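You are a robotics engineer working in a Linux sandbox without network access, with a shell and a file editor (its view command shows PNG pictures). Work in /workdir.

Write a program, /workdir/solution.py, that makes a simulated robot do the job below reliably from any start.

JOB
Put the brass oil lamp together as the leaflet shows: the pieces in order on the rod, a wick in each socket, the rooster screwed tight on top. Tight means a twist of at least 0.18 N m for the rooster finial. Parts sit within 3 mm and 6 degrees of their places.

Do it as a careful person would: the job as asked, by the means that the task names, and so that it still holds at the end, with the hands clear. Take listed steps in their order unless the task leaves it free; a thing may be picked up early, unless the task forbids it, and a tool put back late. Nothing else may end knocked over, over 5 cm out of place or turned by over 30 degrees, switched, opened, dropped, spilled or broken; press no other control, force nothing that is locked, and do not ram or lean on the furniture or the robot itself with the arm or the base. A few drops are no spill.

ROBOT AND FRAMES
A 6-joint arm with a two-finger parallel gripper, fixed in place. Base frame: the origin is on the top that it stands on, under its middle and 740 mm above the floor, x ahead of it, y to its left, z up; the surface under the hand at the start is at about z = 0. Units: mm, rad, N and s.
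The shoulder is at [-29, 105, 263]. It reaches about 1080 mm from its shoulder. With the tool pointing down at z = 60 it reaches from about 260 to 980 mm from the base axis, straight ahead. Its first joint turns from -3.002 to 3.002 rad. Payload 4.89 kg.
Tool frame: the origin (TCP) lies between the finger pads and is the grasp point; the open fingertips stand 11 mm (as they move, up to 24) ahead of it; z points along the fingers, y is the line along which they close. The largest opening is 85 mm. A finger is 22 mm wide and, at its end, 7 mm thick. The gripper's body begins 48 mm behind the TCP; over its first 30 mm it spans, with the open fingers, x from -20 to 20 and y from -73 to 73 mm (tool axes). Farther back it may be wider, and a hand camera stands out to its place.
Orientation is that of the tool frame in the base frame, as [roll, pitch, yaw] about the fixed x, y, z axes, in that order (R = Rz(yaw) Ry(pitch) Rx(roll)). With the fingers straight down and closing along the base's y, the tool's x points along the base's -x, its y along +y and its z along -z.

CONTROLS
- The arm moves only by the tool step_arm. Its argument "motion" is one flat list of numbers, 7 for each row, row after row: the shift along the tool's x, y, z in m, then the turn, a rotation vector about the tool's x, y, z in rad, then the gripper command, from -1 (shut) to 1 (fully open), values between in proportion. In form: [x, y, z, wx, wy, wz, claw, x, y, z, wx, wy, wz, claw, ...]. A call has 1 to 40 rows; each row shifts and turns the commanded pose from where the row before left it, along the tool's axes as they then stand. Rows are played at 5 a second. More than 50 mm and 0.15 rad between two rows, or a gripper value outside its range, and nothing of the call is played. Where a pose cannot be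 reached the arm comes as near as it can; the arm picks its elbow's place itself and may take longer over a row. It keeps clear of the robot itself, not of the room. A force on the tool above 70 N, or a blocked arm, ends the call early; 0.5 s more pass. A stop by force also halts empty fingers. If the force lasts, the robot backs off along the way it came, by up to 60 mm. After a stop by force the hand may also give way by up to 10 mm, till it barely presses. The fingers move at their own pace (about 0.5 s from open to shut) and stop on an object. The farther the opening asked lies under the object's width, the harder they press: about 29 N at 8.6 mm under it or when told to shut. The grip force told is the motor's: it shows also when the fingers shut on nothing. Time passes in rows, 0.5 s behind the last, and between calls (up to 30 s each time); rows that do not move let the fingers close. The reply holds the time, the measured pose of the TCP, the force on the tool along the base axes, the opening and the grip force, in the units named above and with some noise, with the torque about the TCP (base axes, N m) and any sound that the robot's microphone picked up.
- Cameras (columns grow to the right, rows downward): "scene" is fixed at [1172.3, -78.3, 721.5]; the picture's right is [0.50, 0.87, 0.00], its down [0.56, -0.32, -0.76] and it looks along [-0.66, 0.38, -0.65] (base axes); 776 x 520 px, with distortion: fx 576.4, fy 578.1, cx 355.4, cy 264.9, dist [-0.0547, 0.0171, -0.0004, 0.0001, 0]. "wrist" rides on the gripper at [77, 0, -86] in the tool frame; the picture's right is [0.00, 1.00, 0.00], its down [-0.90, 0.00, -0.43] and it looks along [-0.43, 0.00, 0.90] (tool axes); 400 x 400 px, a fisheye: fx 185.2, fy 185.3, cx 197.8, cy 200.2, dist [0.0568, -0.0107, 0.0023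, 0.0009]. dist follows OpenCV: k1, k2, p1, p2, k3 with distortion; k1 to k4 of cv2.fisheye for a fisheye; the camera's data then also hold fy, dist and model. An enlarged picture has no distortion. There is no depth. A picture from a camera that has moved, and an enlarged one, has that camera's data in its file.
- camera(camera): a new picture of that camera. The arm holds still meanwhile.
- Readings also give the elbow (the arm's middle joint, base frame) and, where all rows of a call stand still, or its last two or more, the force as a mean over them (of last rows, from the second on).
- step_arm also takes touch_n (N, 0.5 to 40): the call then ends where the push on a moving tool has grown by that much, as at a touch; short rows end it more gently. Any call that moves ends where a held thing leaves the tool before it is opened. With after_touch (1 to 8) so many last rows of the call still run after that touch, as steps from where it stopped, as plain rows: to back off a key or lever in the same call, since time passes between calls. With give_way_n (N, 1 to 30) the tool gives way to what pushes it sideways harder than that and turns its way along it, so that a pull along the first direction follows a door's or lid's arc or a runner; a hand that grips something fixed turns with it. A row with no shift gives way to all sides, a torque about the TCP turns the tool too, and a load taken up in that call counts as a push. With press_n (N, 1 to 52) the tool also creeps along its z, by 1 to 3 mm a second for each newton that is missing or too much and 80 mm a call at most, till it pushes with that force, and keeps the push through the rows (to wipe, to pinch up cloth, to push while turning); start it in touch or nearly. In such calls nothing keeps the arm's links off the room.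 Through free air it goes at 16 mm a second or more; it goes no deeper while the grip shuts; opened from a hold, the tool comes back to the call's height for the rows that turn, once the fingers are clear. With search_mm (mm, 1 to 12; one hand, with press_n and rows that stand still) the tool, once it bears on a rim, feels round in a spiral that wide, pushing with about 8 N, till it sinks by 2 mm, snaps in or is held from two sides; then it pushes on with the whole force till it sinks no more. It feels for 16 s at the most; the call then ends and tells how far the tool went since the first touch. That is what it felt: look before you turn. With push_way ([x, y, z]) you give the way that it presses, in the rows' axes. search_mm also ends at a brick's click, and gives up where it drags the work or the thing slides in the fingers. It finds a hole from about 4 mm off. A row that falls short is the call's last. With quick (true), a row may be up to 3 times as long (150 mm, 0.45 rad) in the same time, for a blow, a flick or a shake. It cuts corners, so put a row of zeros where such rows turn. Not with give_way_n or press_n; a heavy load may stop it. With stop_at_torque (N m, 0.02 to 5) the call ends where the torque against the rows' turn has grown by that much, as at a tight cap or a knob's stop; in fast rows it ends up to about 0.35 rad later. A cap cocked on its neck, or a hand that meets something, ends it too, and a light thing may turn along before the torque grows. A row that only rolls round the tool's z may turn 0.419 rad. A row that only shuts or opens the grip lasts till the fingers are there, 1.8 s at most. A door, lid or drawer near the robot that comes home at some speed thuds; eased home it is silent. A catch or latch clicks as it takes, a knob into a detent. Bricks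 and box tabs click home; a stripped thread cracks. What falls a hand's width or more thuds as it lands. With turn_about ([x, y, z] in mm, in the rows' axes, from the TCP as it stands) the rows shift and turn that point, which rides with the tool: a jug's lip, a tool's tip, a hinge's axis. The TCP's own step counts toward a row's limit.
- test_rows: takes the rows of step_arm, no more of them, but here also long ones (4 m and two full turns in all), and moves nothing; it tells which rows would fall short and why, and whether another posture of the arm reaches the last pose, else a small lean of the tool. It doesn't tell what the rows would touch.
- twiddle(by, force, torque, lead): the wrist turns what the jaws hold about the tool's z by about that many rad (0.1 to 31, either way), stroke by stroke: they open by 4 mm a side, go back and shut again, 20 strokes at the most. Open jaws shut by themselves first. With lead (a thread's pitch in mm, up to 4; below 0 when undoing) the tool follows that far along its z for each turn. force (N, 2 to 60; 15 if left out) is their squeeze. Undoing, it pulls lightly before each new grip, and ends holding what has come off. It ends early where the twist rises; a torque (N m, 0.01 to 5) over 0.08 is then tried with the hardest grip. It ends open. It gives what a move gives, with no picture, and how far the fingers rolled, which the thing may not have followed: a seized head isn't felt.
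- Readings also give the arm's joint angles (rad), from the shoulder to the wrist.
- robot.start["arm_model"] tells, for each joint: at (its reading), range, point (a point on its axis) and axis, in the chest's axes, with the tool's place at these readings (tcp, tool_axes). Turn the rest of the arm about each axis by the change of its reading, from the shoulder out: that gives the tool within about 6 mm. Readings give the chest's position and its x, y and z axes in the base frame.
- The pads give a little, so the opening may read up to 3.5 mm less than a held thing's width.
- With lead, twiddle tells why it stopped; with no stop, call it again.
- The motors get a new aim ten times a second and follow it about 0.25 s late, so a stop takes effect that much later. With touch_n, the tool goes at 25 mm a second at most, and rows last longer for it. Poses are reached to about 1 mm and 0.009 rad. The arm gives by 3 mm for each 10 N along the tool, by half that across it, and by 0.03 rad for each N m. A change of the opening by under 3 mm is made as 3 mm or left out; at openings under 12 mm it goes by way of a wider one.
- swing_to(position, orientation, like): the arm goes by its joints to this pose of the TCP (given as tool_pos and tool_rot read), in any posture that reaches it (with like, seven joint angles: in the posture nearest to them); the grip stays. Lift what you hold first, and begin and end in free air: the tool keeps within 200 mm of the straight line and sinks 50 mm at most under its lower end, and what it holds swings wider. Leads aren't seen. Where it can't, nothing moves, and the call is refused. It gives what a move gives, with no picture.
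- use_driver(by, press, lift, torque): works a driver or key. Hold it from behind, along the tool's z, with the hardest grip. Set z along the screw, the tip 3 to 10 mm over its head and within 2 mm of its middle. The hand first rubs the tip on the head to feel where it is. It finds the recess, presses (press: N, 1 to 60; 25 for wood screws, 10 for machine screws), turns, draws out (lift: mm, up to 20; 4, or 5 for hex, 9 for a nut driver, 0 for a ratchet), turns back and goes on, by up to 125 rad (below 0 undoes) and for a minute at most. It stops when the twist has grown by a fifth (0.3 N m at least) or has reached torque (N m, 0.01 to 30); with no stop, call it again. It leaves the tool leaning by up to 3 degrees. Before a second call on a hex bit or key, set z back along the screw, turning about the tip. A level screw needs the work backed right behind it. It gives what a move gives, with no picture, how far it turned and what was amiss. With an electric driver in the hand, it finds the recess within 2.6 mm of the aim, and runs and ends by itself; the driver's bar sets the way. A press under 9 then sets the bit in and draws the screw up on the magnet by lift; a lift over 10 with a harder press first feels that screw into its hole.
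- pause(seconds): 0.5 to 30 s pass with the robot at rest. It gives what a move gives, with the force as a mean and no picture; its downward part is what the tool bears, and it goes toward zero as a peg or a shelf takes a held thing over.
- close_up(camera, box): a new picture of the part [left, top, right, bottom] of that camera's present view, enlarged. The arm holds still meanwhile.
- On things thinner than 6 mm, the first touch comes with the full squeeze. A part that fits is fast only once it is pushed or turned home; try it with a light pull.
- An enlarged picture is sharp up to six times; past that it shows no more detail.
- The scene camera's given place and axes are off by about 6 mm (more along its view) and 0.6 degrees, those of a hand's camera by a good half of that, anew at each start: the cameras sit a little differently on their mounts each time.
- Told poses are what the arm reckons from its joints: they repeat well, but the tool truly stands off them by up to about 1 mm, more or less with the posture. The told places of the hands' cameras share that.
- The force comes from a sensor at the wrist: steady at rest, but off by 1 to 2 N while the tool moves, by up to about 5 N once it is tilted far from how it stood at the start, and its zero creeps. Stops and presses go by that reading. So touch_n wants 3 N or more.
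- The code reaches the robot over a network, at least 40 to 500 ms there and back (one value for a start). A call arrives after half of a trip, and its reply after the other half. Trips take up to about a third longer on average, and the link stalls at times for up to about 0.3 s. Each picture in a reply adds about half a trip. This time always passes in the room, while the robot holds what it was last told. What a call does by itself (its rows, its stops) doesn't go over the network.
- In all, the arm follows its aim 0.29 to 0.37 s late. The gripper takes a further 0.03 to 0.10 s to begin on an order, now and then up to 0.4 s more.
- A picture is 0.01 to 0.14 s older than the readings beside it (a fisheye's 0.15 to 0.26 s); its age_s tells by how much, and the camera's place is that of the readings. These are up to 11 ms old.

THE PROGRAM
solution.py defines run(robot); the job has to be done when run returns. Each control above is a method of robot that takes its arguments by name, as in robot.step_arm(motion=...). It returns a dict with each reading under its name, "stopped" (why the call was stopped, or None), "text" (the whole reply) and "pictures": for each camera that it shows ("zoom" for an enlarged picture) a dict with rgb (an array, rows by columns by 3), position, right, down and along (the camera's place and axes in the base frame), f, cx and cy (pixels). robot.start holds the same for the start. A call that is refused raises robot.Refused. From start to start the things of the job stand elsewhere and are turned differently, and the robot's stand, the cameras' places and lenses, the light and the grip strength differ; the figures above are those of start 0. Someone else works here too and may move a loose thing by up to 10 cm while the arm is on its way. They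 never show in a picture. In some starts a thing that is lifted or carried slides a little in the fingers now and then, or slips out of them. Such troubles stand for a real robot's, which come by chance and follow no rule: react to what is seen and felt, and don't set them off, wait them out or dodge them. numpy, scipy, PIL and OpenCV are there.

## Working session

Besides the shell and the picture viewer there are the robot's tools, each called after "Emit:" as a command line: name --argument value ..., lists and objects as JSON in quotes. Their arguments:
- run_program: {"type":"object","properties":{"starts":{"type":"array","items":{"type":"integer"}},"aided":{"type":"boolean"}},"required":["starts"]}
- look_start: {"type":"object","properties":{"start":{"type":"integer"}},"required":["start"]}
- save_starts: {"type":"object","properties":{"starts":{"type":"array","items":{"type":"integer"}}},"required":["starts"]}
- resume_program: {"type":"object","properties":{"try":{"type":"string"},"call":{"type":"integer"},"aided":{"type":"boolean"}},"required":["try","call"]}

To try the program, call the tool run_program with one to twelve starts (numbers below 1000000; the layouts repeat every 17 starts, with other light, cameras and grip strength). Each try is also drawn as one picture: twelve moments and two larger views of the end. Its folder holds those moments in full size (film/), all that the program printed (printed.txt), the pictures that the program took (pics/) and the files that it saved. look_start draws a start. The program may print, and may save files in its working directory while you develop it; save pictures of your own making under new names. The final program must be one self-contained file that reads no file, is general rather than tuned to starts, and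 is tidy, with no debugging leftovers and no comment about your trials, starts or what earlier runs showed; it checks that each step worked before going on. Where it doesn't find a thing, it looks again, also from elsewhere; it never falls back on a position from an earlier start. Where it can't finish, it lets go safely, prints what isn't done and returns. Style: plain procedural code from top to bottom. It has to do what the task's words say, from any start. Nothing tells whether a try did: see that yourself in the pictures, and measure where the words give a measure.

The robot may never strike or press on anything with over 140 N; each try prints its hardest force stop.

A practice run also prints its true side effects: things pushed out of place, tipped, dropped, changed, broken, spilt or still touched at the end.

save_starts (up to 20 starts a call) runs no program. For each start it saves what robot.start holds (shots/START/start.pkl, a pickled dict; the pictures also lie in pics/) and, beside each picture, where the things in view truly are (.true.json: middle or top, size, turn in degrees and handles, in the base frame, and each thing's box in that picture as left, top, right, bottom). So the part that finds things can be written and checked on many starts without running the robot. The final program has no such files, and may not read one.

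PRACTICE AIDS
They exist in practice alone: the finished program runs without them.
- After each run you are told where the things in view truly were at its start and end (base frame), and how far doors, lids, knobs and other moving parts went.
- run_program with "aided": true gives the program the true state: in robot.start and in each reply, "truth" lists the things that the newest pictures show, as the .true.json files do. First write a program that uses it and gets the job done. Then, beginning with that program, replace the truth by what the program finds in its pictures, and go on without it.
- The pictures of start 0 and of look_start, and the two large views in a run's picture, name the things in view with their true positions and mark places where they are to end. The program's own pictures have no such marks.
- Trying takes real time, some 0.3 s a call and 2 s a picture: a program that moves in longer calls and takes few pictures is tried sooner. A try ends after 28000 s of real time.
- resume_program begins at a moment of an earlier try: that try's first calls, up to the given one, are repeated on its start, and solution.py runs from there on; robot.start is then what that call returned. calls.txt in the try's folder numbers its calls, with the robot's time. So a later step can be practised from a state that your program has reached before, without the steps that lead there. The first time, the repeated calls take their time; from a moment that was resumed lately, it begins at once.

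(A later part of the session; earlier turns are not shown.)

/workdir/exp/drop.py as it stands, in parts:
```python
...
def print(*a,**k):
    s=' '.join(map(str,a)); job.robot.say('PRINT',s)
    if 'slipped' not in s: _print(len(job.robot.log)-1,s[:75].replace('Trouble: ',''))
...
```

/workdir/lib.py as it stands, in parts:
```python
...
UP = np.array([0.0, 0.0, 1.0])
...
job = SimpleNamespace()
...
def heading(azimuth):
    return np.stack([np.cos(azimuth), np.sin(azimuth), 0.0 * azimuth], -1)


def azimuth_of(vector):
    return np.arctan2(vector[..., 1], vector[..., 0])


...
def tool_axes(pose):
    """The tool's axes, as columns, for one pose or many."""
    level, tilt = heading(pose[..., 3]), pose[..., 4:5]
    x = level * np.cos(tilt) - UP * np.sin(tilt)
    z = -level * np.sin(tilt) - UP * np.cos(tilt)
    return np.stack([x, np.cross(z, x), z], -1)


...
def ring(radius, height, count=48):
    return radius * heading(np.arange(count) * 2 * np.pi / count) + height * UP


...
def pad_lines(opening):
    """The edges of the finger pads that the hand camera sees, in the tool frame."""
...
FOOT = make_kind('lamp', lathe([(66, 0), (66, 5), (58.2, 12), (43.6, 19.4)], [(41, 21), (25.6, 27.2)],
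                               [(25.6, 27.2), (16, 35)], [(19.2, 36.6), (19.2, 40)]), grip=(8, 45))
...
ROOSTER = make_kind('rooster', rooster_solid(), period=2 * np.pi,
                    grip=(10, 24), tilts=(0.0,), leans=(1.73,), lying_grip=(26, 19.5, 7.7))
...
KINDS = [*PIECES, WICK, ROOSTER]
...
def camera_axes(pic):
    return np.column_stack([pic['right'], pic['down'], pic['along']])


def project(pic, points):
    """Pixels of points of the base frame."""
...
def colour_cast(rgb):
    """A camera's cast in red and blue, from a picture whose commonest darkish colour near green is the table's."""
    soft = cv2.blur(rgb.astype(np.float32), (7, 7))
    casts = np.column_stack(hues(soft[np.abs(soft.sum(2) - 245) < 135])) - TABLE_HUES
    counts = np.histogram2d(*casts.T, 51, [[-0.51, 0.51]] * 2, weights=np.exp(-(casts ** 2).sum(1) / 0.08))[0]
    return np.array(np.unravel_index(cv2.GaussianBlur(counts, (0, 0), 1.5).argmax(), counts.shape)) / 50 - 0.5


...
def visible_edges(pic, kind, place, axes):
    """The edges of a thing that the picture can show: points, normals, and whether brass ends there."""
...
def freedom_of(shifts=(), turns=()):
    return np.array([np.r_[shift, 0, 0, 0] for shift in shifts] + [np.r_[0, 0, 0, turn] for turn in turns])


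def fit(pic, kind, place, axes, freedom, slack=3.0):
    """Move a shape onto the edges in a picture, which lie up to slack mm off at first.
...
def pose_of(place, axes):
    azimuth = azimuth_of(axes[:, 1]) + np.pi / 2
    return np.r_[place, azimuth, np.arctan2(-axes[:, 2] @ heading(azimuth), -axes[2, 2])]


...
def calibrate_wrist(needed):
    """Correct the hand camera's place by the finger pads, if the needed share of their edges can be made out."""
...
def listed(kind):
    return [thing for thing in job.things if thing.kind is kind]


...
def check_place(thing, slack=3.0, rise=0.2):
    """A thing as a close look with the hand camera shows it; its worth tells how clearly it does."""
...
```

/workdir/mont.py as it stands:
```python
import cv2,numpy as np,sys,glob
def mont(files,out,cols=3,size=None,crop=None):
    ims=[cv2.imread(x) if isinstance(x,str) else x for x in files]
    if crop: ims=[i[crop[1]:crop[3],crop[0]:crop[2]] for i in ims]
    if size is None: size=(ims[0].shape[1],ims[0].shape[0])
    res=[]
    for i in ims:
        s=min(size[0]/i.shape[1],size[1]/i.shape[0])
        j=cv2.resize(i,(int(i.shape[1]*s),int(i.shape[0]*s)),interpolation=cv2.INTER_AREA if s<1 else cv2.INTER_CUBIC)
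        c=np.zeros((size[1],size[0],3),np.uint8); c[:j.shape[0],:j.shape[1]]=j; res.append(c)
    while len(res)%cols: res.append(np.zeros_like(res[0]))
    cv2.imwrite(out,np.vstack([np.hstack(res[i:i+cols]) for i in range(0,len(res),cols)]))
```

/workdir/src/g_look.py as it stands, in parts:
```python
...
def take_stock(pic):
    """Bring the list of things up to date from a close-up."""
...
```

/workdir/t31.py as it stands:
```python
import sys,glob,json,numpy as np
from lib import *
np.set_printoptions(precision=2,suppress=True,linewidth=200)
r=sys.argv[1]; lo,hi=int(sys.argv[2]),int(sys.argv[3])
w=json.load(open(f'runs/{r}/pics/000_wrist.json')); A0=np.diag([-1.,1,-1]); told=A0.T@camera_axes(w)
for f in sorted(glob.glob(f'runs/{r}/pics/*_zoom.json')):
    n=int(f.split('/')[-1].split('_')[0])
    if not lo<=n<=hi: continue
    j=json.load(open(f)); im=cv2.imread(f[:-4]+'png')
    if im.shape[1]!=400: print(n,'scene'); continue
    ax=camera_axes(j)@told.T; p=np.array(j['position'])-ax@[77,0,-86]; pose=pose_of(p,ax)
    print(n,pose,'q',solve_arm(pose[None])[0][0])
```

View /tmp/m.png

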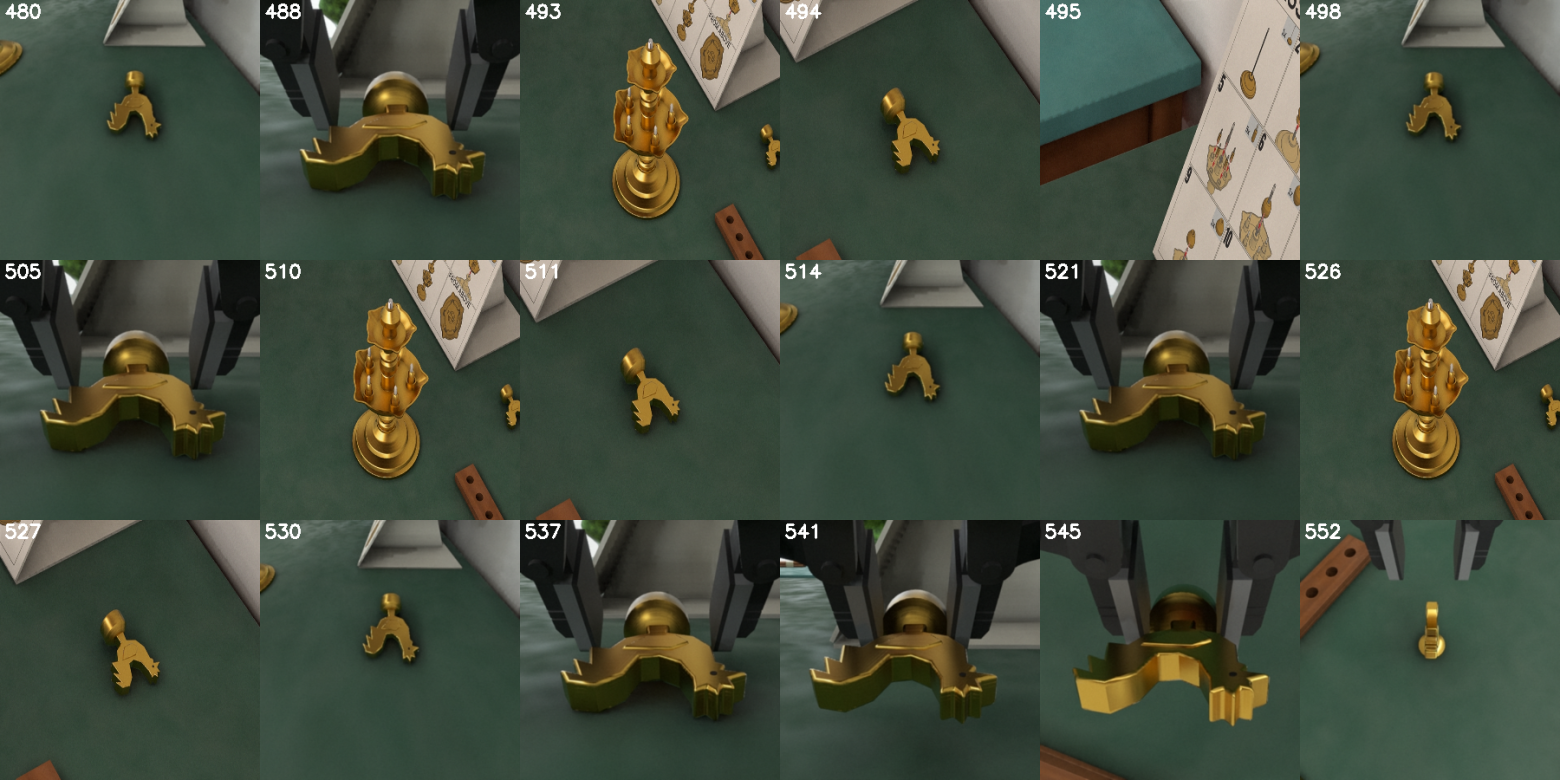

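```bash
cd /workdir && cat t35.py | head -50; cat t34.py | head -40; cat runs/051_start4012/pics/488_zoom.json; ls runs/051_start4012; head -20 runs/051_start4012/calls.txt
```

```text
import pickle,re,collections,numpy as np
from lib import *
from scipy.optimize import least_squares
np.set_printoptions(precision=2,suppress=True,linewidth=200)
job.held=None; job.wall_gap=np.full((280,280),500.); job.wall_normal,job.wall_front,job.leaflet_front=np.zeros(3),-1400,1400
D=sum((pickle.load(open(f'runs/056_start{n}/probe.pkl','rb')) for n in (4015,4010)),[]); why=collections.Counter(); B=[]; FREE=[]
for op,poses,text in D:
    m=re.search(r'\(row (\d+): ([^;]*); short by ([\d.]+)',text)
    if not m: why[text[:20]]+=1; FREE.append((op,poses[7:])); continue
    k=int(m[1])-1; why[m[2]+(' lead' if k<8 else '')]+=1
    if k>=8: FREE.append((op,poses[7:k]))
    if k>=8: B.append((op,poses[k]))
print(why)
if __name__=='__main__':
    g=np.array([gaps(p[None],op,STAND).min() for op,p in B])
    print('blocked poses',len(B),'that my model accepts',(g>-4).sum(), 'gap>12',(g>12).sum())
    for (op,p),x in sorted(zip(B,g),key=lambda t:-t[1])[:22]: print(op,to_polar(p)[[0,2,3,4]],'q',solve_arm(p[None])[0][0],round(x))
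from t3 import *
import lib as S
np.set_printoptions(precision=0,suppress=True,linewidth=220)
class F2(Fake):
    log=[0]
    def say(s,*a): pass
    def step_arm(s,motion,**k):
        r=Fake.step_arm(s,motion,**k); r['contact_force']=[0,0,0]; return r
def why(options,opening,cyl):
    o=np.array(options); m=merits(o,opening,cyl); k=m.argmax()
    if m[k]>20: return f'({o[k,0,4]})'
    ps=o[k]; b=ps[-1].copy(); b[:3]-=BACK_OFF*tool_axes(b)[:,2]; ps=ps
    g=gaps(ps,opening,cyl); i,j=np.unravel_index(g.argmin(),g.shape); M,R,J=robot_balls(ps,opening,load_balls()); nb=M.shape[1]
    if g.min()==-500: return f'<reach {np.round(J[i],1)}>'
    part=j//nb; j%=nb; nh=len(hand_balls(opening))
    return f'<{["thing","wall","table"][part]} pose{i} ball{j if j<nh else "A%d"%(j-nh-len(load_balls()))} at {M[i,j]} tilt {ps[0,4]:.2f}>'
for n in map(int,sys.argv[1:]):
    r=F2(n); begin(r); map_room(); park(); out=[]
    d=json.load(open(f'shots/{n}/pics/000_scene.true.json')); d=d if isinstance(d,list) else d.get('things',d)
    N={'oil lamp foot':FOOT,'tall baluster':TALL_BALUSTER,'flat lamp collar':COLLAR,'large oil dish':LARGE_DISH,'ball bead':BALL,'waisted baluster':WAISTED_BALUSTER,'small oil dish':SMALL_DISH,'cone bead':CONE,'lamp wick':WICK}
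    for t in d:
        c=np.array(t['centre']); yaw=np.radians(t['yaw'])
        if t['name'] in N: job.things.append(make_thing(N[t['name']],c*[1,1,0],turned((yaw-np.radians(18))*UP)))
        if 'rooster' in t['name']: rc,ryaw=c,yaw; job.things.append(make_thing(ROOSTER,c-32*heading(yaw-np.pi/2)+5*UP,turned((yaw-np.pi)*UP)@ROOSTER.rests[1]))
        if 'rack' in t['name'] and not job.rack: job.rack=[(*(c+s*heading(yaw))[:2],24,14) for s in np.linspace(-55,55,8)]
    rng=np.random.default_rng(n); foot=lamp(); res=[]
    for a in np.arange(8)*np.pi/4+rng.uniform(0,0.78):
        place=foot.place+rng.uniform(60,100)*heading(a)
        if wall_gap(place)<60 or any(np.hypot(place[0]-x,place[1]-y)<r+68 for x,y,r,_ in STAND+job.rack): continue
        all_things=job.things; job.things=[t for t in job.things if t.kind is not FOOT and np.linalg.norm((t.middle-place)[:2])>72+np.ptp(t.kind.points[:,0])/2]
        set_lamp(place,foot.axes); room=room_round_lamp(place); sock=rooms_at_sockets(place).max(); rod=[]
        for p in (TALL_BALUSTER,COLLAR,BALL,WAISTED_BALUSTER,SMALL_DISH,CONE,LARGE_DISH):
            t=make_thing(p,np.array([500.,0,0]),np.eye(3)); pose=grip_poses(t,np.pi,p.tilts[0])[-1]; ax=tool_axes(pose)
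            job.held=make_thing(p,ax.T@(t.place-pose[:3]),ax.T@t.axes); job.width=p.grip[0]
            az=AZIMUTHS if p.period!=FIFTH else None
            o=[[upright_pose(place+h*UP,az) for h in np.linspace(ROD_TOP+45,p.seat,6)] for az in AZIMUTHS[:35]]
            m=merits(o,job.width+12,STAND+job.rack); rod.append(m.max() if p is not SMALL_DISH else m.reshape(5,7).max(0).min()); job.held=None
        spin=np.array([np.r_[place+283*UP,azimuth_for(q),0] for q in np.linspace(-2.9,2.8,30)])
        sp=gaps(spin,72,STAND).min()
        bad=min(room,sock-17,min(rod),sp)<0
{"position": [671.3, 571.3, 40.9], "right": [0.0197, -0.9998, -0.003], "down": [-0.3838, -0.0103, 0.9233], "along": [-0.9232, -0.017, -0.384], "f": 525.4, "cx": 185.8, "cy": 132.9, "age_s": 0.181}calls.txt
film
film.png
pics
printed.txt
solution.py
1 2.0 s step_arm
2 2.3 s camera
3 5.4 s step_arm
4 5.7 s camera
5 6.2 s close_up
6 8.2 s close_up
7 9.5 s close_up
8 10.4 s close_up
9 11.2 s close_up
10 12.9 s close_up
11 14.7 s close_up
12 15.4 s close_up
13 16.0 s close_up
14 23.4 s step_arm
15 23.8 s close_up
16 26.1 s step_arm
17 26.4 s close_up
18 27.4 s camera
19 33.1 s step_arm
20 33.4 s camera
```

```bash
cd /workdir && cat > t39.py <<'E'
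# offline wrist calibration of an unaided run from its saved pictures
import sys,glob,json,numpy as np
import lib
from lib import *
from mont import mont
np.set_printoptions(precision=2,suppress=True,linewidth=200)
def load(f):
    j={k:np.array(v) if isinstance(v,list) else v for k,v in json.load(open(f[:-3]+'json')).items()}; j['rgb']=cv2.imread(f)[...,::-1]; return j
def show(pic,kind,place,axes):
    im=np.ascontiguousarray(pic['rgb'][...,::-1]).copy()
    for P,N,b in visible_edges(pic,kind,place,axes):
        for u,v in project(pic,P).round().astype(int): im[v,u]=(255,0,255)
    return im[::-1,::-1]
class R:
    def __init__(s,run):
        s.run=run; w=load(f'runs/{run}/pics/000_wrist.png'); job.wrist=w
        job.scene_turn=np.eye(3); job.casts={c:[colour_cast(cv2.imread(f'runs/{run}/pics/000_{c}.png')[...,::-1])] for c in ('scene','wrist')}
        along=np.array([-0.43,0,0.90]); along/=np.linalg.norm(along); job.told_axes=job.wrist_axes=np.column_stack([[0,1,0],np.cross(along,[0,1,0]),along]); job.told_place=job.wrist_place=np.array([77.,0,-86])
        A=camera_axes(w)@job.told_axes.T; a=azimuth_of(A[:,1])+np.pi/2; job.told_axes=job.wrist_axes=tool_axes(np.r_[0,0,0,a,0]).T@camera_axes(w)
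        s.wz=[int(f.split('/')[-1][:3]) for f in sorted(glob.glob(f'runs/{run}/pics/*_zoom.png')) if cv2.imread(f).shape[1]==400]
        job.robot=s; job.width=85.2; job.place=np.zeros(3); job.axes=np.eye(3)
    def close_up(s,**k): return {'pictures':{'zoom':load(f'runs/{s.run}/pics/{s.n:03d}_zoom.png')}}
    def at(s,n):
        s.n=n; return close_up('wrist',np.array([[0,0,50.]]))
    def calibrate(s,n=None):
        s.at(n or s.wz[0]); return calibrate_wrist(0.0)
if __name__=='__main__':
    r=R(sys.argv[1]); old=lib.fit; shares=[]
    def f(*a): o=old(*a); shares.append((o[2],*(job.axes.T@(o[0]-job.place)))); return o
    lib.fit=f; r.calibrate(); lib.fit=old; print(np.array(shares)); print(job.wrist_place-job.told_place)
    pic=r.at(r.wz[0]); pads=SimpleNamespace(solid=[],lines=pad_lines(job.width)); ims=[show(pic,pads,job.place,job.axes)]
    for a in sys.argv[2:]:
        n,w=a.split(':'); pic=r.at(int(n)); ims.append(show(pic,SimpleNamespace(solid=[],lines=pad_lines(float(w))),job.place,job.axes))
    mont(ims,'/tmp/m.png',cols=3,size=(520,520))
E
python3 t39.py 051_start4012 488:42 552:26
```

```text
[[ 0.98 -2.9   2.27  2.26]
 [ 0.98 -2.89  2.27  2.25]
 [ 0.98 -2.9   2.27  2.28]
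 [ 0.76 -2.9   2.26 -2.33]
 [ 0.74 -2.91  2.26 -5.28]]
[ 2.9  -2.27 -2.26]
```

View /tmp/m.png

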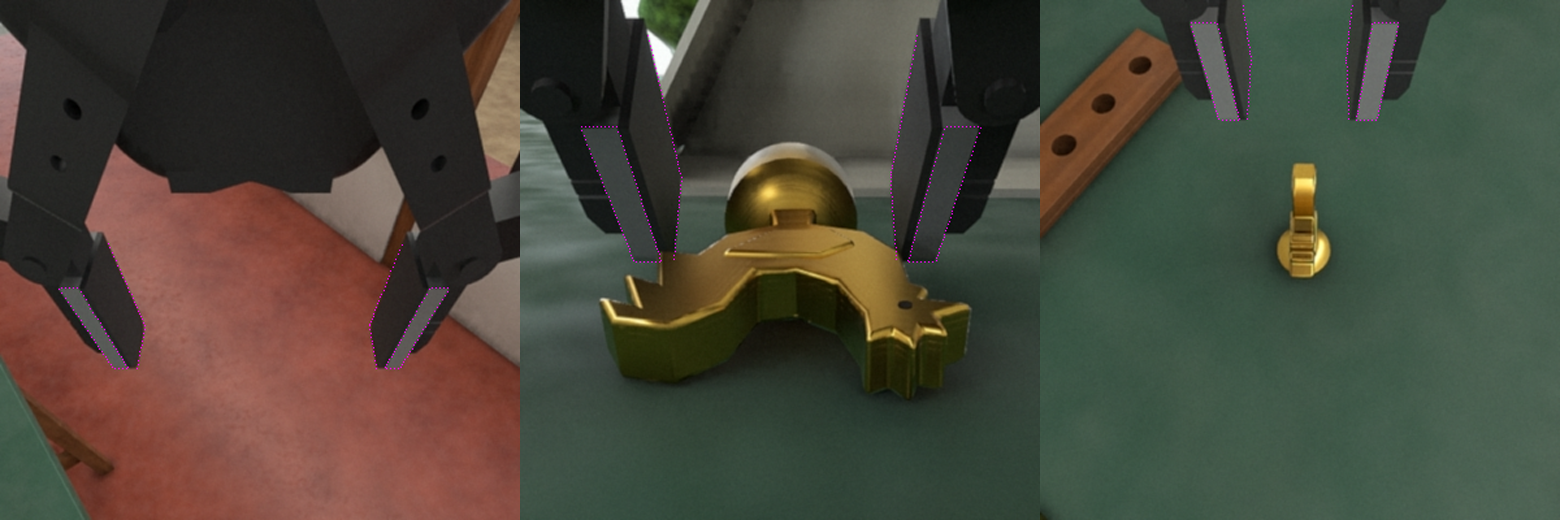

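```bash
cd /workdir && cat > t40.py <<'E'
from t39 import *
def fresh(r):
    job.things,job.rack,job.held=[],[],None; job.lamp_kind=FOOT; job.lamp_yaw=0; job.loose_kinds=list(KINDS); job.may_lie={ROOSTER.name}
    job.wall_gap=np.full((280,280),500.); job.wall_normal,job.wall_front,job.leaflet_front=np.zeros(3),-1400,1400
if __name__=='__main__':
    r=R(sys.argv[1]); r.calibrate(); ims=[]
    for n in r.wz[1:8]: r.at(n)
    for a in sys.argv[2:]:
        fresh(r); far,near,name=a.split(':'); kind=getattr(lib,name); job.loose_kinds=[kind]
        pic=r.at(int(far)); take_stock(pic); t=listed(kind)[0]; ims.append(show(pic,kind,t.place,t.axes))
        r.n=int(near); seen=check_place(t); print(a,t.worth,t.place,seen.worth,seen.place,azimuth_of(t.axes[:,2]),azimuth_of(seen.axes[:,2]))
        ims.append(show(job.view,kind,seen.place,seen.axes))
    mont(ims,'/tmp/m.png',cols=4,size=(390,390))
E
python3 t40.py 051_start4012 480:488:ROOSTER 498:505:ROOSTER 514:521:ROOSTER 530:537:ROOSTER; python3 t31.py 051_start4012 20 110
```

```text
480:488:ROOSTER 0.5984649839357252 [531.57 569.51  15.29] 0.27945477583561296 [532.52 569.99  15.05] 0.023370490598548076 0.02899896926978623
498:505:ROOSTER 0.607264858630048 [532.05 569.71  15.29] 0.2839240750609058 [532.92 570.2   15.09] 0.022074810226384228 0.028905409204023617
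514:521:ROOSTER 0.615541976322295 [531.84 569.75  15.29] 0.3062935874855971 [532.87 570.04  15.07] 0.023006264953914515 0.029180911049248817
530:537:ROOSTER 0.5796863710086861 [531.81 569.71  15.29] 0.31843924054276124 [532.35 570.03  15.09] 0.02540540333248093 0.02780442299996617
24 scene
25 scene
26 scene
27 scene
29 scene
30 scene
31 scene
32 scene
33 scene
37 [332.52 283.65 182.05  -1.05   0.66] q [ 0.06 -0.03  2.4   2.04  0.99 -2.13]
46 [331.87 280.62  62.01  -1.05   0.66] q [ 0.05  0.35  2.5   2.51  0.99 -2.14]
51 [331.25 283.1   84.41  -1.05   0.65] q [ 0.06  0.27  2.49  2.43  0.99 -2.13]
53 [494.08 308.64 343.9    3.84   0.66] q [ 0.23 -0.13  2.26  2.74  1.29 -0.38]
56 [513.63 283.7  313.78   3.84   0.66] q [ 0.15 -0.07  2.29  2.81  1.25 -0.44]
58 [471.98 332.23 313.89   3.84   0.66] q [ 0.31 -0.08  2.31  2.86  1.34 -0.31]
60 [471.98 332.23 313.89   3.84   0.66] q [ 0.31 -0.08  2.31  2.86  1.34 -0.31]
73 [469.49 290.38 137.07   3.84   0.67] q [ 0.19  0.4   2.54  3.55  1.27 -0.41]
75 [454.23 430.34 145.32   4.36   0.66] q [ 0.4   0.44  2.28  3.2   1.11 -0.7 ]
84 [453.32 429.54  25.95   4.36   0.66] q [ 0.4   0.79  2.25  3.53  1.11 -0.7 ]
90 scene
91 scene
92 scene
93 scene
94 scene
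95 scene
96 scene
98 scene
101 [546.67 445.77 143.85   0.17   0.66] q [ 0.47  0.89  1.04  1.29  1.39 -2.9 ]
109 [547.86 447.42  24.85   0.17   0.66] q [ 0.47  1.03  1.09  1.48  1.39 -2.9 ]
```

View /tmp/m.png

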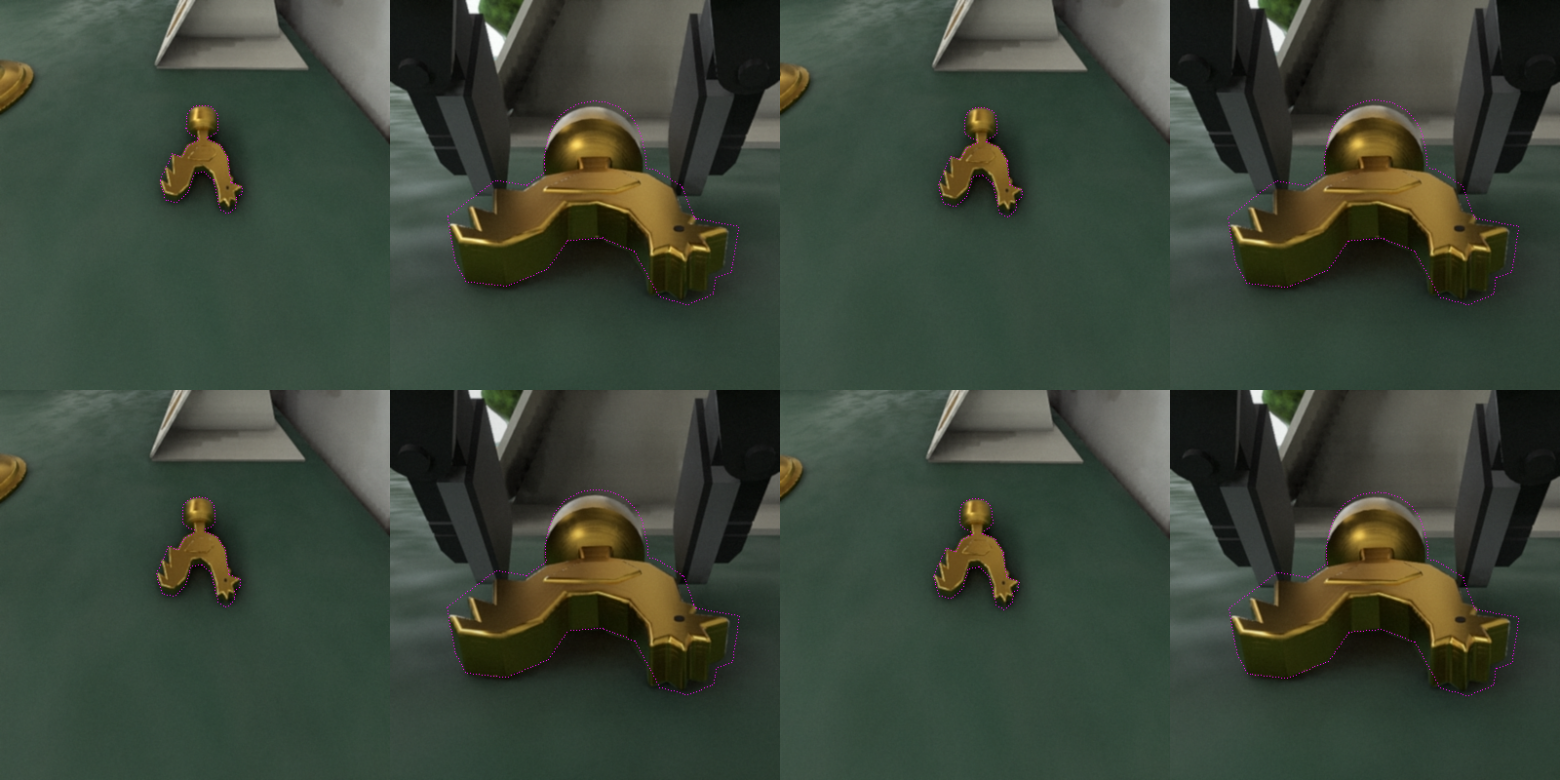

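```bash
cd /workdir && cat > t41.py <<'E'
from t40 import *
import pickle
out=[]
for d in sorted(glob.glob('runs/03[45]_*')+glob.glob('runs/046_*')+glob.glob('runs/051_*')):
    run=d.split('/')[1]; r=R(run)
    if not r.wz: continue
    for k in (0,1):
        r.at(r.wz[k])
        if calibrate_wrist(0.9): break
    for n in r.wz[1:8]: r.at(n)
    poses={}
    for n in r.wz[-40:]:
        j=json.load(open(f'{d}/pics/{n:03d}_zoom.json')); ax=camera_axes(j)@job.told_axes.T; poses[n]=pose_of(np.array(j['position'])-ax@job.told_place,ax)
    ns=list(poses)
    for a,b,c in zip(ns,ns[1:],ns[2:]):
        if abs(poses[b][4]-0.73)<0.02 and poses[b][2]<35 and poses[a][2]>130:
            fresh(r); job.loose_kinds=[ROOSTER]; pic=r.at(a); take_stock(pic)
            if not listed(ROOSTER): continue
            t=min(listed(ROOSTER),key=lambda t:np.linalg.norm(t.place-poses[b][:3])); r.n=b; seen=check_place(t)
            print(run,a,b,round(t.worth,2),round(seen.worth,2),(seen.place-t.place)@job.axes,flush=True)
            keep=lambda p:{k:v for k,v in p.items() if k not in('bare','pale','wood')}
            out.append((run,keep(pic),t.place,t.axes,keep(job.view),seen.place,seen.axes,seen.worth))
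pickle.dump(out,open('/tmp/rooster.pkl','wb'))
E
timeout 570 python3 t41.py
```

```text
034_start2006 428 436 0.57 0.53 [ 0.12 -0.29  0.61]
034_start2007 407 415 0.6 0.54 [ 0.29 -0.19 -0.1 ]
034_start2008 425 432 0.68 0.61 [-0.48  0.42  0.87]
034_start2009 452 459 0.61 0.44 [-0.16  0.35  0.7 ]
034_start2010 432 439 0.6 0.64 [-0.85 -0.12  1.11]
034_start2010 452 459 0.6 0.63 [-0.34  0.04  0.77]
034_start2011 434 441 0.66 0.63 [-1.14  0.04  1.2 ]
034_start2012 431 438 0.64 0.51 [-0.16  0.11  0.38]
034_start2013 429 437 0.61 0.58 [-0.34  0.05  0.66]
034_start2014 452 459 0.6 0.44 [-0.55  0.18  1.01]
034_start2015 413 420 0.65 0.62 [-0.86 -0.56  1.63]
034_start2016 470 477 0.66 0.63 [-0.27 -0.07  0.54]
034_start2017 457 464 0.67 0.62 [-1.2   0.54  1.39]
035_start2018 408 415 0.61 0.59 [-1.07 -0.12  1.07]
035_start2019 434 441 0.73 0.63 [-0.99  0.2   1.35]
035_start2020 473 481 0.64 0.61 [-1.03 -0.25  0.86]
035_start2022 426 433 0.68 0.58 [0.15 0.03 0.24]
035_start30005 406 413 0.65 0.57 [-0.24  0.38 -0.13]
035_start30006 413 420 0.55 0.59 [-0.58  0.17  0.64]
035_start30007 426 433 0.63 0.57 [-0.39  0.5   0.21]
035_start30008 450 458 0.6 0.57 [-0.29  0.21  0.58]
035_start30008 490 497 0.6 0.6 [ 0.02 -0.17  0.26]
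035_start30009 445 453 0.59 0.56 [ 0.9   0.04 -0.65]
035_start30009 505 513 0.62 0.61 [ 0.52  0.07 -0.54]
035_start30010 433 440 0.57 0.58 [-0.61  0.72  0.77]
035_start30011 570 577 0.65 0.56 [-0.39  0.32  0.37]
046_start4000 413 421 0.64 0.62 [-1.22  0.19  1.35]
046_start4001 411 419 0.7 0.57 [-0.38  0.09  0.88]
046_start4002 454 461 0.56 0.59 [-0.91  0.2   1.08]
046_start4003 446 453 0.68 0.51 [ 0.46  0.35 -0.06]
046_start4004 495 502 0.64 0.63 [-0.24 -0.51  0.14]
046_start4005 493 500 0.66 0.28 [ 0.97 -0.77 -0.71]
046_start4006 459 466 0.64 0.64 [-0.96 -0.2   0.84]
046_start4007 464 472 0.74 0.59 [ 0.41 -0.44  0.22]
046_start4008 462 469 0.57 0.36 [ 0.7  -3.14 -0.49]
046_start4009 456 464 0.74 0.35 [-0.07 -0.1   0.8 ]
046_start4011 430 437 0.62 0.55 [-0.84  0.12  1.19]
051_start4012 480 488 0.6 0.28 [ 0.87 -0.46 -0.47]
051_start4012 498 505 0.61 0.28 [ 0.79 -0.48 -0.44]
051_start4012 514 521 0.62 0.31 [ 0.92 -0.27 -0.53]
051_start4012 530 537 0.58 0.32 [ 0.54 -0.31 -0.22]
051_start4013 447 454 0.68 0.58 [-0.35 -0.14  0.67]
051_start4014 437 444 0.6 0.55 [ 0.66 -0.16  0.07]
051_start4016 476 483 0.68 0.67 [-1.42  0.16  1.71]
051_start4017 486 494 0.64 0.58 [-0.31  0.57  0.73]
051_start4018 574 581 0.68 0.61 [-0.96  0.2   1.2 ]
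051_start4019 453 460 0.57 0.6 [-0.34 -0.12  0.47]
051_start4020 439 447 0.68 0.57 [-0.81 -0.11  1.16]
051_start4021 423 430 0.67 0.63 [-0.66  0.07  1.13]
051_start4022 469 476 0.7 0.64 [-1.78  0.17  2.  ]
051_start4023 524 531 0.65 0.62 [-0.24  0.05  0.86]
```

```bash
cd /workdir && cat > t42.py <<'E'
from t39 import *
import pickle
D=pickle.load(open('/tmp/rooster.pkl','rb')); ims=[]
for run,far,p0,a0,pic,p1,a1,w in D:
    res=[]
    for rise,tilt in ((0.2,0),(1.0,0),(1.0,0.02)):
        fr=freedom_of(np.diag([2,2,rise]),[0.1*UP,tilt*np.array([1,0,0]),tilt*np.array([0,1,0])])
        fits=[fit(pic,ROOSTER,p0,a0,fr,3.0)]
        if fits[0][2]<0.6: fits+=[fit(pic,ROOSTER,p0+s,fits[0][1],fr,1.5) for s in ring(3,0,6)]
        b=max(fits,key=lambda f:f[2]); res+=[b[2],b[0][2]-p0[2]]
        if w<0.45 and tilt==0 and not (run.endswith('4012') and w>0.281): ims.append(show(pic,ROOSTER,b[0],b[1]))
    print(run,round(w,2),np.array(res),Rotation.from_matrix(b[1]@a0.T).as_rotvec()@a0)
mont(ims,'/tmp/m.png',cols=4,size=(390,390))
E
python3 t42.py | awk '$2<0.55 || NR%5==0'
```

```text
034_start2006 0.53 [ 0.53 -0.54  0.54 -0.68  0.56 -0.74] [0.01 0.   0.06]
034_start2007 0.54 [ 0.54 -0.12  0.52 -0.35  0.58 -0.12] [-0.    0.01  0.03]
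034_start2009 0.44 [ 0.44 -0.41  0.56 -0.86  0.59 -0.87] [0.   0.01 0.04]
034_start2010 0.64 [ 0.64 -0.26  0.6  -0.42  0.68 -0.35] [-0.01 -0.    0.01]
034_start2012 0.51 [ 0.51 -0.18  0.52 -0.17  0.57 -0.34] [0.01 0.01 0.06]
034_start2014 0.44 [ 0.44 -0.39  0.6  -1.02  0.6  -0.99] [0.01 0.01 0.03]
035_start2019 0.63 [ 0.63 -0.35  0.64 -0.52  0.68 -0.43] [-0.   -0.    0.01]
035_start30007 0.57 [ 0.57  0.1   0.6  -0.04  0.61  0.1 ] [0.   0.   0.05]
035_start30010 0.58 [ 0.58 -0.17  0.57 -0.21  0.62 -0.29] [0.   0.01 0.05]
046_start4003 0.51 [ 0.51 -0.27  0.53 -1.04  0.62 -0.44] [-0.    0.    0.03]
046_start4005 0.28 [ 0.28 -0.11  0.63 -2.06  0.66 -2.  ] [0.01 0.01 0.03]
046_start4008 0.36 [ 0.36 -0.11  0.61 -2.14  0.59 -2.18] [0.01 0.   0.01]
046_start4009 0.35 [ 0.35 -0.55  0.6  -1.43  0.63 -1.42] [0.   0.01 0.02]
051_start4012 0.28 [ 0.28 -0.23  0.55 -1.87  0.57 -1.91] [ 0.01 -0.    0.04]
051_start4012 0.28 [ 0.28 -0.2   0.56 -1.76  0.57 -1.85] [ 0.02 -0.    0.04]
051_start4012 0.31 [ 0.31 -0.22  0.58 -1.83  0.56 -1.92] [ 0.02 -0.    0.04]
051_start4012 0.32 [ 0.32 -0.19  0.56 -1.64  0.6  -1.68] [0.02 0.   0.06]
051_start4017 0.58 [ 0.58 -0.34  0.62 -0.56  0.63 -0.46] [0.01 0.01 0.04]
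051_start4022 0.64 [ 0.64 -0.3   0.66 -0.42  0.63 -0.41] [ 0.   -0.    0.02]
```

View /tmp/m.png

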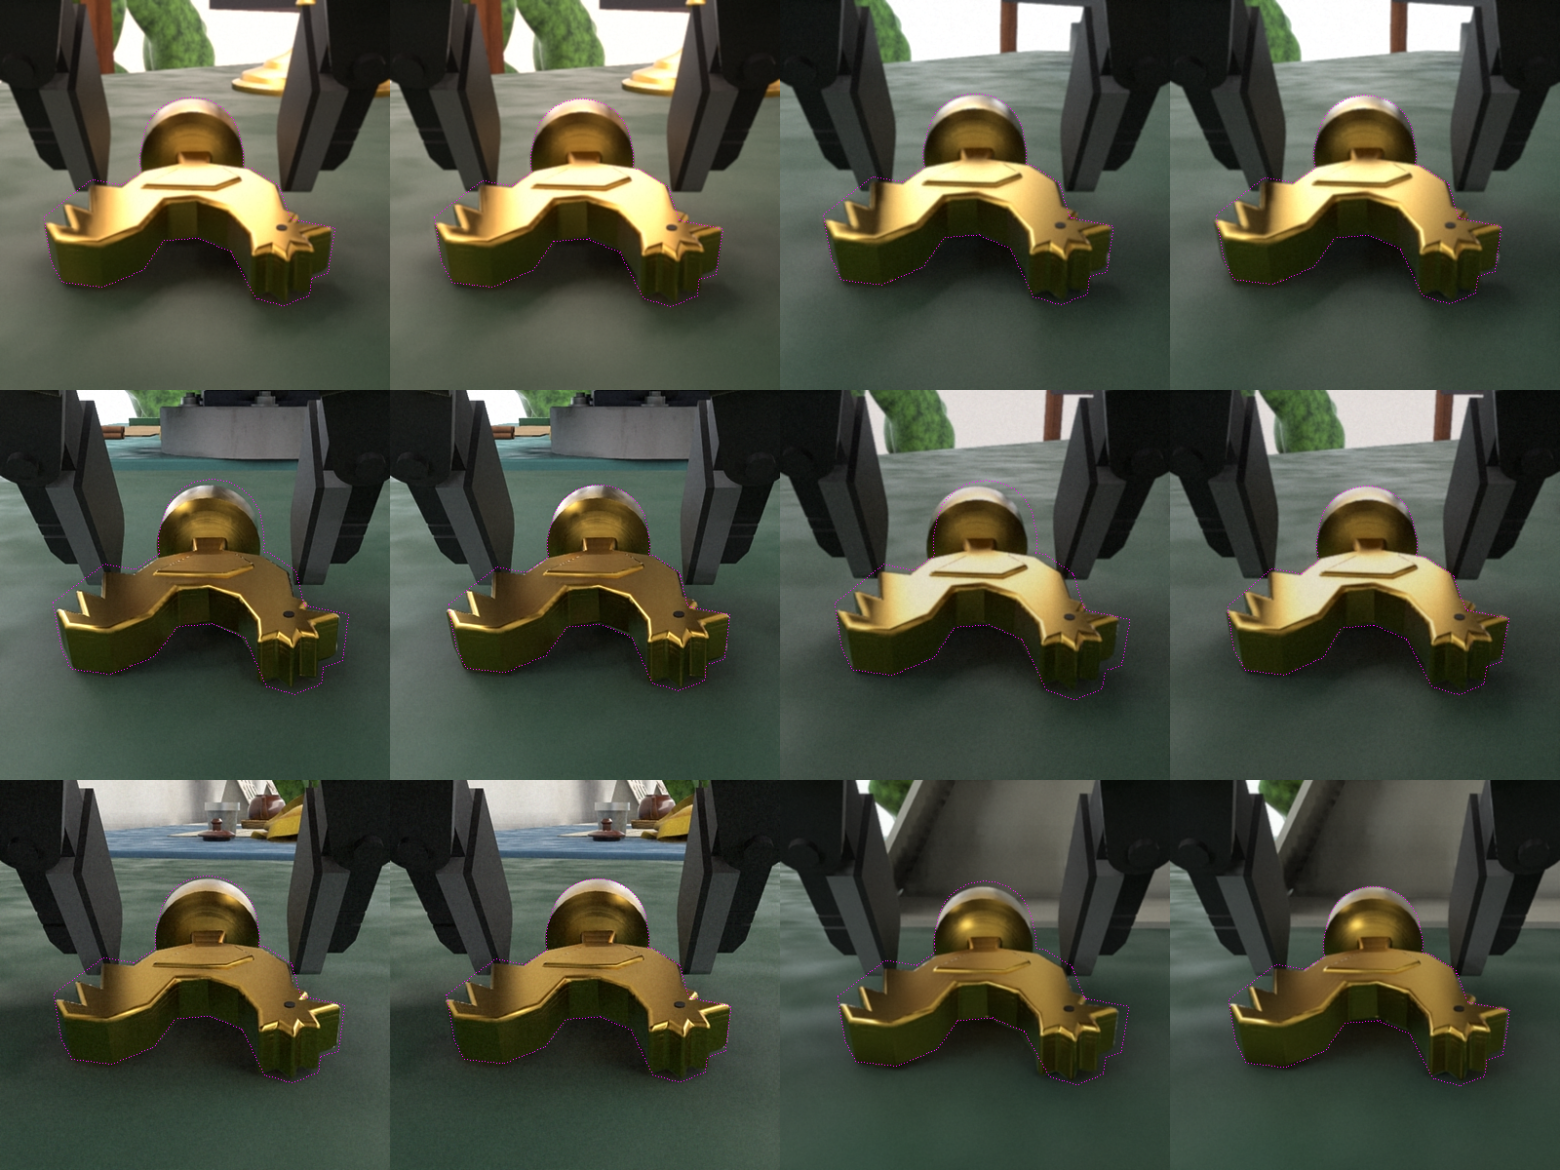

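```bash
cd /workdir && cat > t43.py <<'E'
from t40 import *
import pickle
out=[]
for d in sorted(sum((glob.glob(a) for a in sys.argv[2:]),[])):
    run=d.split('/')[1]; r=R(run)
    if not r.wz: continue
    for k in (0,1):
        r.at(r.wz[k])
        if calibrate_wrist(0.9): break
    for n in r.wz[1:8]: r.at(n)
    poses={}
    for n in r.wz:
        j=json.load(open(f'{d}/pics/{n:03d}_zoom.json')); ax=camera_axes(j)@job.told_axes.T; poses[n]=pose_of(np.array(j['position'])-ax@job.told_place,ax)
    ns=list(poses)
    for a,b in zip(ns,ns[1:]):
        if poses[b][2]<70 and abs(poses[a][2]-poses[b][2]-120)<8 and b-a<12:
            fresh(r); pic=r.at(a); take_stock(pic)
            tip=poses[b][:3]+20*tool_axes(poses[b])[:,2]
            if not job.things: continue
            t=min(job.things,key=lambda t:np.linalg.norm((t.place-tip)[:2])); r.n=b
            if np.linalg.norm((t.place-tip)[:2])>35: continue
            s=[check_place(t,rise=x) for x in (0.2,1.0)]; h=heading(poses[b][3])
            out.append((run,b,t.kind.name,poses[b][4],*[v for x in s for v in (x.worth,(x.place-t.place)@h,(x.place-t.place)[2])]))
    pickle.dump(out,open(sys.argv[1],'wb'))
E
export OMP_NUM_THREADS=1 OPENBLAS_NUM_THREADS=1; (timeout 560 python3 t43.py /tmp/g1.pkl 'runs/046_*' & timeout 560 python3 t43.py /tmp/g2.pkl 'runs/051_*'; wait); python3 - <<'E'
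import pickle,numpy as np
np.set_printoptions(precision=2,suppress=True,linewidth=200)
D=pickle.load(open('/tmp/g1.pkl','rb'))+pickle.load(open('/tmp/g2.pkl','rb'))
for k in sorted({d[2] for d in D}):
    A=np.array([d[4:] for d in D if d[2]==k]); print(k,len(A)); print(np.percentile(A,[0,10,50,90,100],axis=0).T.round(2).tolist())
for d in D:
    if d[4]<0.5: print(d[:3],np.array(d[3:]))
E
```

```text
ball bead 23
[[0.74, 0.82, 0.87, 0.95, 0.97], [-2.87, -1.65, -0.56, 0.16, 0.77], [-1.35, -0.61, 0.23, 0.51, 0.71], [0.75, 0.82, 0.87, 0.95, 0.97], [-3.05, -1.67, -0.51, 0.18, 0.82], [-1.4, -0.64, 0.24, 0.53, 0.75]]
cone bead 25
[[0.56, 0.67, 0.78, 0.87, 0.89], [-1.32, -1.02, -0.59, 0.11, 0.45], [-1.0, -0.61, 0.24, 0.41, 0.59], [0.75, 0.76, 0.82, 0.88, 0.88], [-1.66, -1.53, -0.62, -0.05, 0.49], [-4.19, -1.53, 0.4, 0.68, 0.82]]
flat collar 25
[[0.15, 0.65, 0.85, 0.89, 0.9], [-3.94, -2.02, -1.18, 0.03, 1.35], [-1.23, -0.99, -0.09, 0.34, 0.47], [0.15, 0.72, 0.85, 0.89, 0.91], [-4.41, -2.5, -1.23, 0.47, 1.78], [-1.9, -1.31, -0.11, 0.42, 1.18]]
large dish 24
[[0.49, 0.59, 0.61, 0.65, 0.68], [-2.51, -1.06, -0.44, 0.88, 2.12], [-0.77, -0.36, 0.15, 0.35, 0.51], [0.54, 0.6, 0.62, 0.67, 0.68], [-2.91, -1.06, -0.44, 1.2, 2.31], [-1.12, -0.65, 0.17, 0.48, 0.59]]
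rooster 60
[[0.28, 0.36, 0.58, 0.77, 0.86], [-2.68, -1.27, -0.44, 0.83, 1.57], [-0.49, -0.33, -0.08, 0.07, 0.14], [0.5, 0.55, 0.61, 0.77, 0.86], [-3.74, -2.59, -0.9, 0.06, 0.9], [-4.14, -1.99, -0.53, 0.4, 0.71]]
small dish 26
[[0.15, 0.61, 0.75, 0.79, 0.82], [-1.72, -0.9, -0.22, 0.97, 1.24], [-0.96, -0.5, 0.06, 0.27, 0.42], [0.15, 0.69, 0.76, 0.79, 0.82], [-4.53, -1.32, -0.33, 0.51, 0.74], [-1.61, -0.84, 0.09, 0.32, 0.51]]
tall baluster 24
[[0.68, 0.73, 0.81, 0.88, 0.89], [-1.7, -1.51, -0.85, -0.26, 0.2], [-1.07, -0.73, -0.03, 0.17, 0.44], [0.7, 0.73, 0.81, 0.88, 0.89], [-1.98, -1.61, -0.88, -0.3, 0.21], [-1.47, -0.84, -0.04, 0.19, 0.49]]
waisted baluster 25
[[0.21, 0.74, 0.83, 0.87, 0.89], [-3.04, -2.04, -1.06, -0.52, 3.67], [-1.1, -0.63, -0.0, 0.4, 0.57], [0.2, 0.74, 0.82, 0.87, 0.89], [-3.18, -2.09, -1.09, -0.47, 2.82], [-1.16, -0.65, -0.0, 0.42, 0.58]]
wick 115
[[0.51, 0.66, 0.76, 0.82, 0.88], [-2.25, -0.63, 0.3, 1.3, 2.55], [-0.39, -0.24, 0.11, 0.25, 0.3], [0.64, 0.71, 0.77, 0.84, 0.89], [-1.58, -0.68, 0.2, 1.32, 2.64], [-2.0, -1.01, 0.23, 0.55, 0.95]]
('046_start4004', 86, 'flat collar') [ 0.66  0.22 -3.94 -0.01  0.23  1.78  1.18]
('046_start4005', 481, 'rooster') [-0.24  0.41  0.82 -0.07  0.62 -0.54 -2.73]
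('046_start4005', 500, 'rooster') [ 0.73  0.28  1.31 -0.09  0.63 -3.61 -2.06]
('046_start4006', 367, 'small dish') [ 0.66  0.15  1.16 -0.04  0.15  0.57  0.15]
('046_start4008', 134, 'large dish') [ 0.65  0.49 -2.51 -0.58  0.54 -2.91 -1.12]
('046_start4008', 469, 'rooster') [ 0.73  0.36  0.89 -0.09  0.61 -3.74 -2.15]
('046_start4009', 444, 'rooster') [-0.4   0.39  0.12 -0.1   0.66 -1.36 -4.14]
('046_start4009', 464, 'rooster') [ 0.73  0.35  1.57 -0.06  0.62 -2.7  -1.44]
('051_start4012', 84, 'flat collar') [ 0.66  0.15  0.21 -0.07  0.15 -0.92 -0.37]
('051_start4012', 488, 'rooster') [ 0.73  0.28  0.82 -0.22  0.54 -2.19 -1.96]
('051_start4012', 505, 'rooster') [ 0.73  0.3   0.91 -0.19  0.56 -1.9  -1.77]
('051_start4012', 521, 'rooster') [ 0.73  0.29  1.53 -0.08  0.58 -1.83 -1.83]
('051_start4012', 537, 'rooster') [ 0.73  0.32  0.59 -0.19  0.57 -1.96 -1.64]
('051_start4014', 347, 'small dish') [ 0.66  0.17  1.24 -0.04  0.17  0.05 -0.28]
('051_start4019', 329, 'waisted baluster') [ 0.65  0.21  3.67 -0.09  0.2   2.82 -0.23]
```

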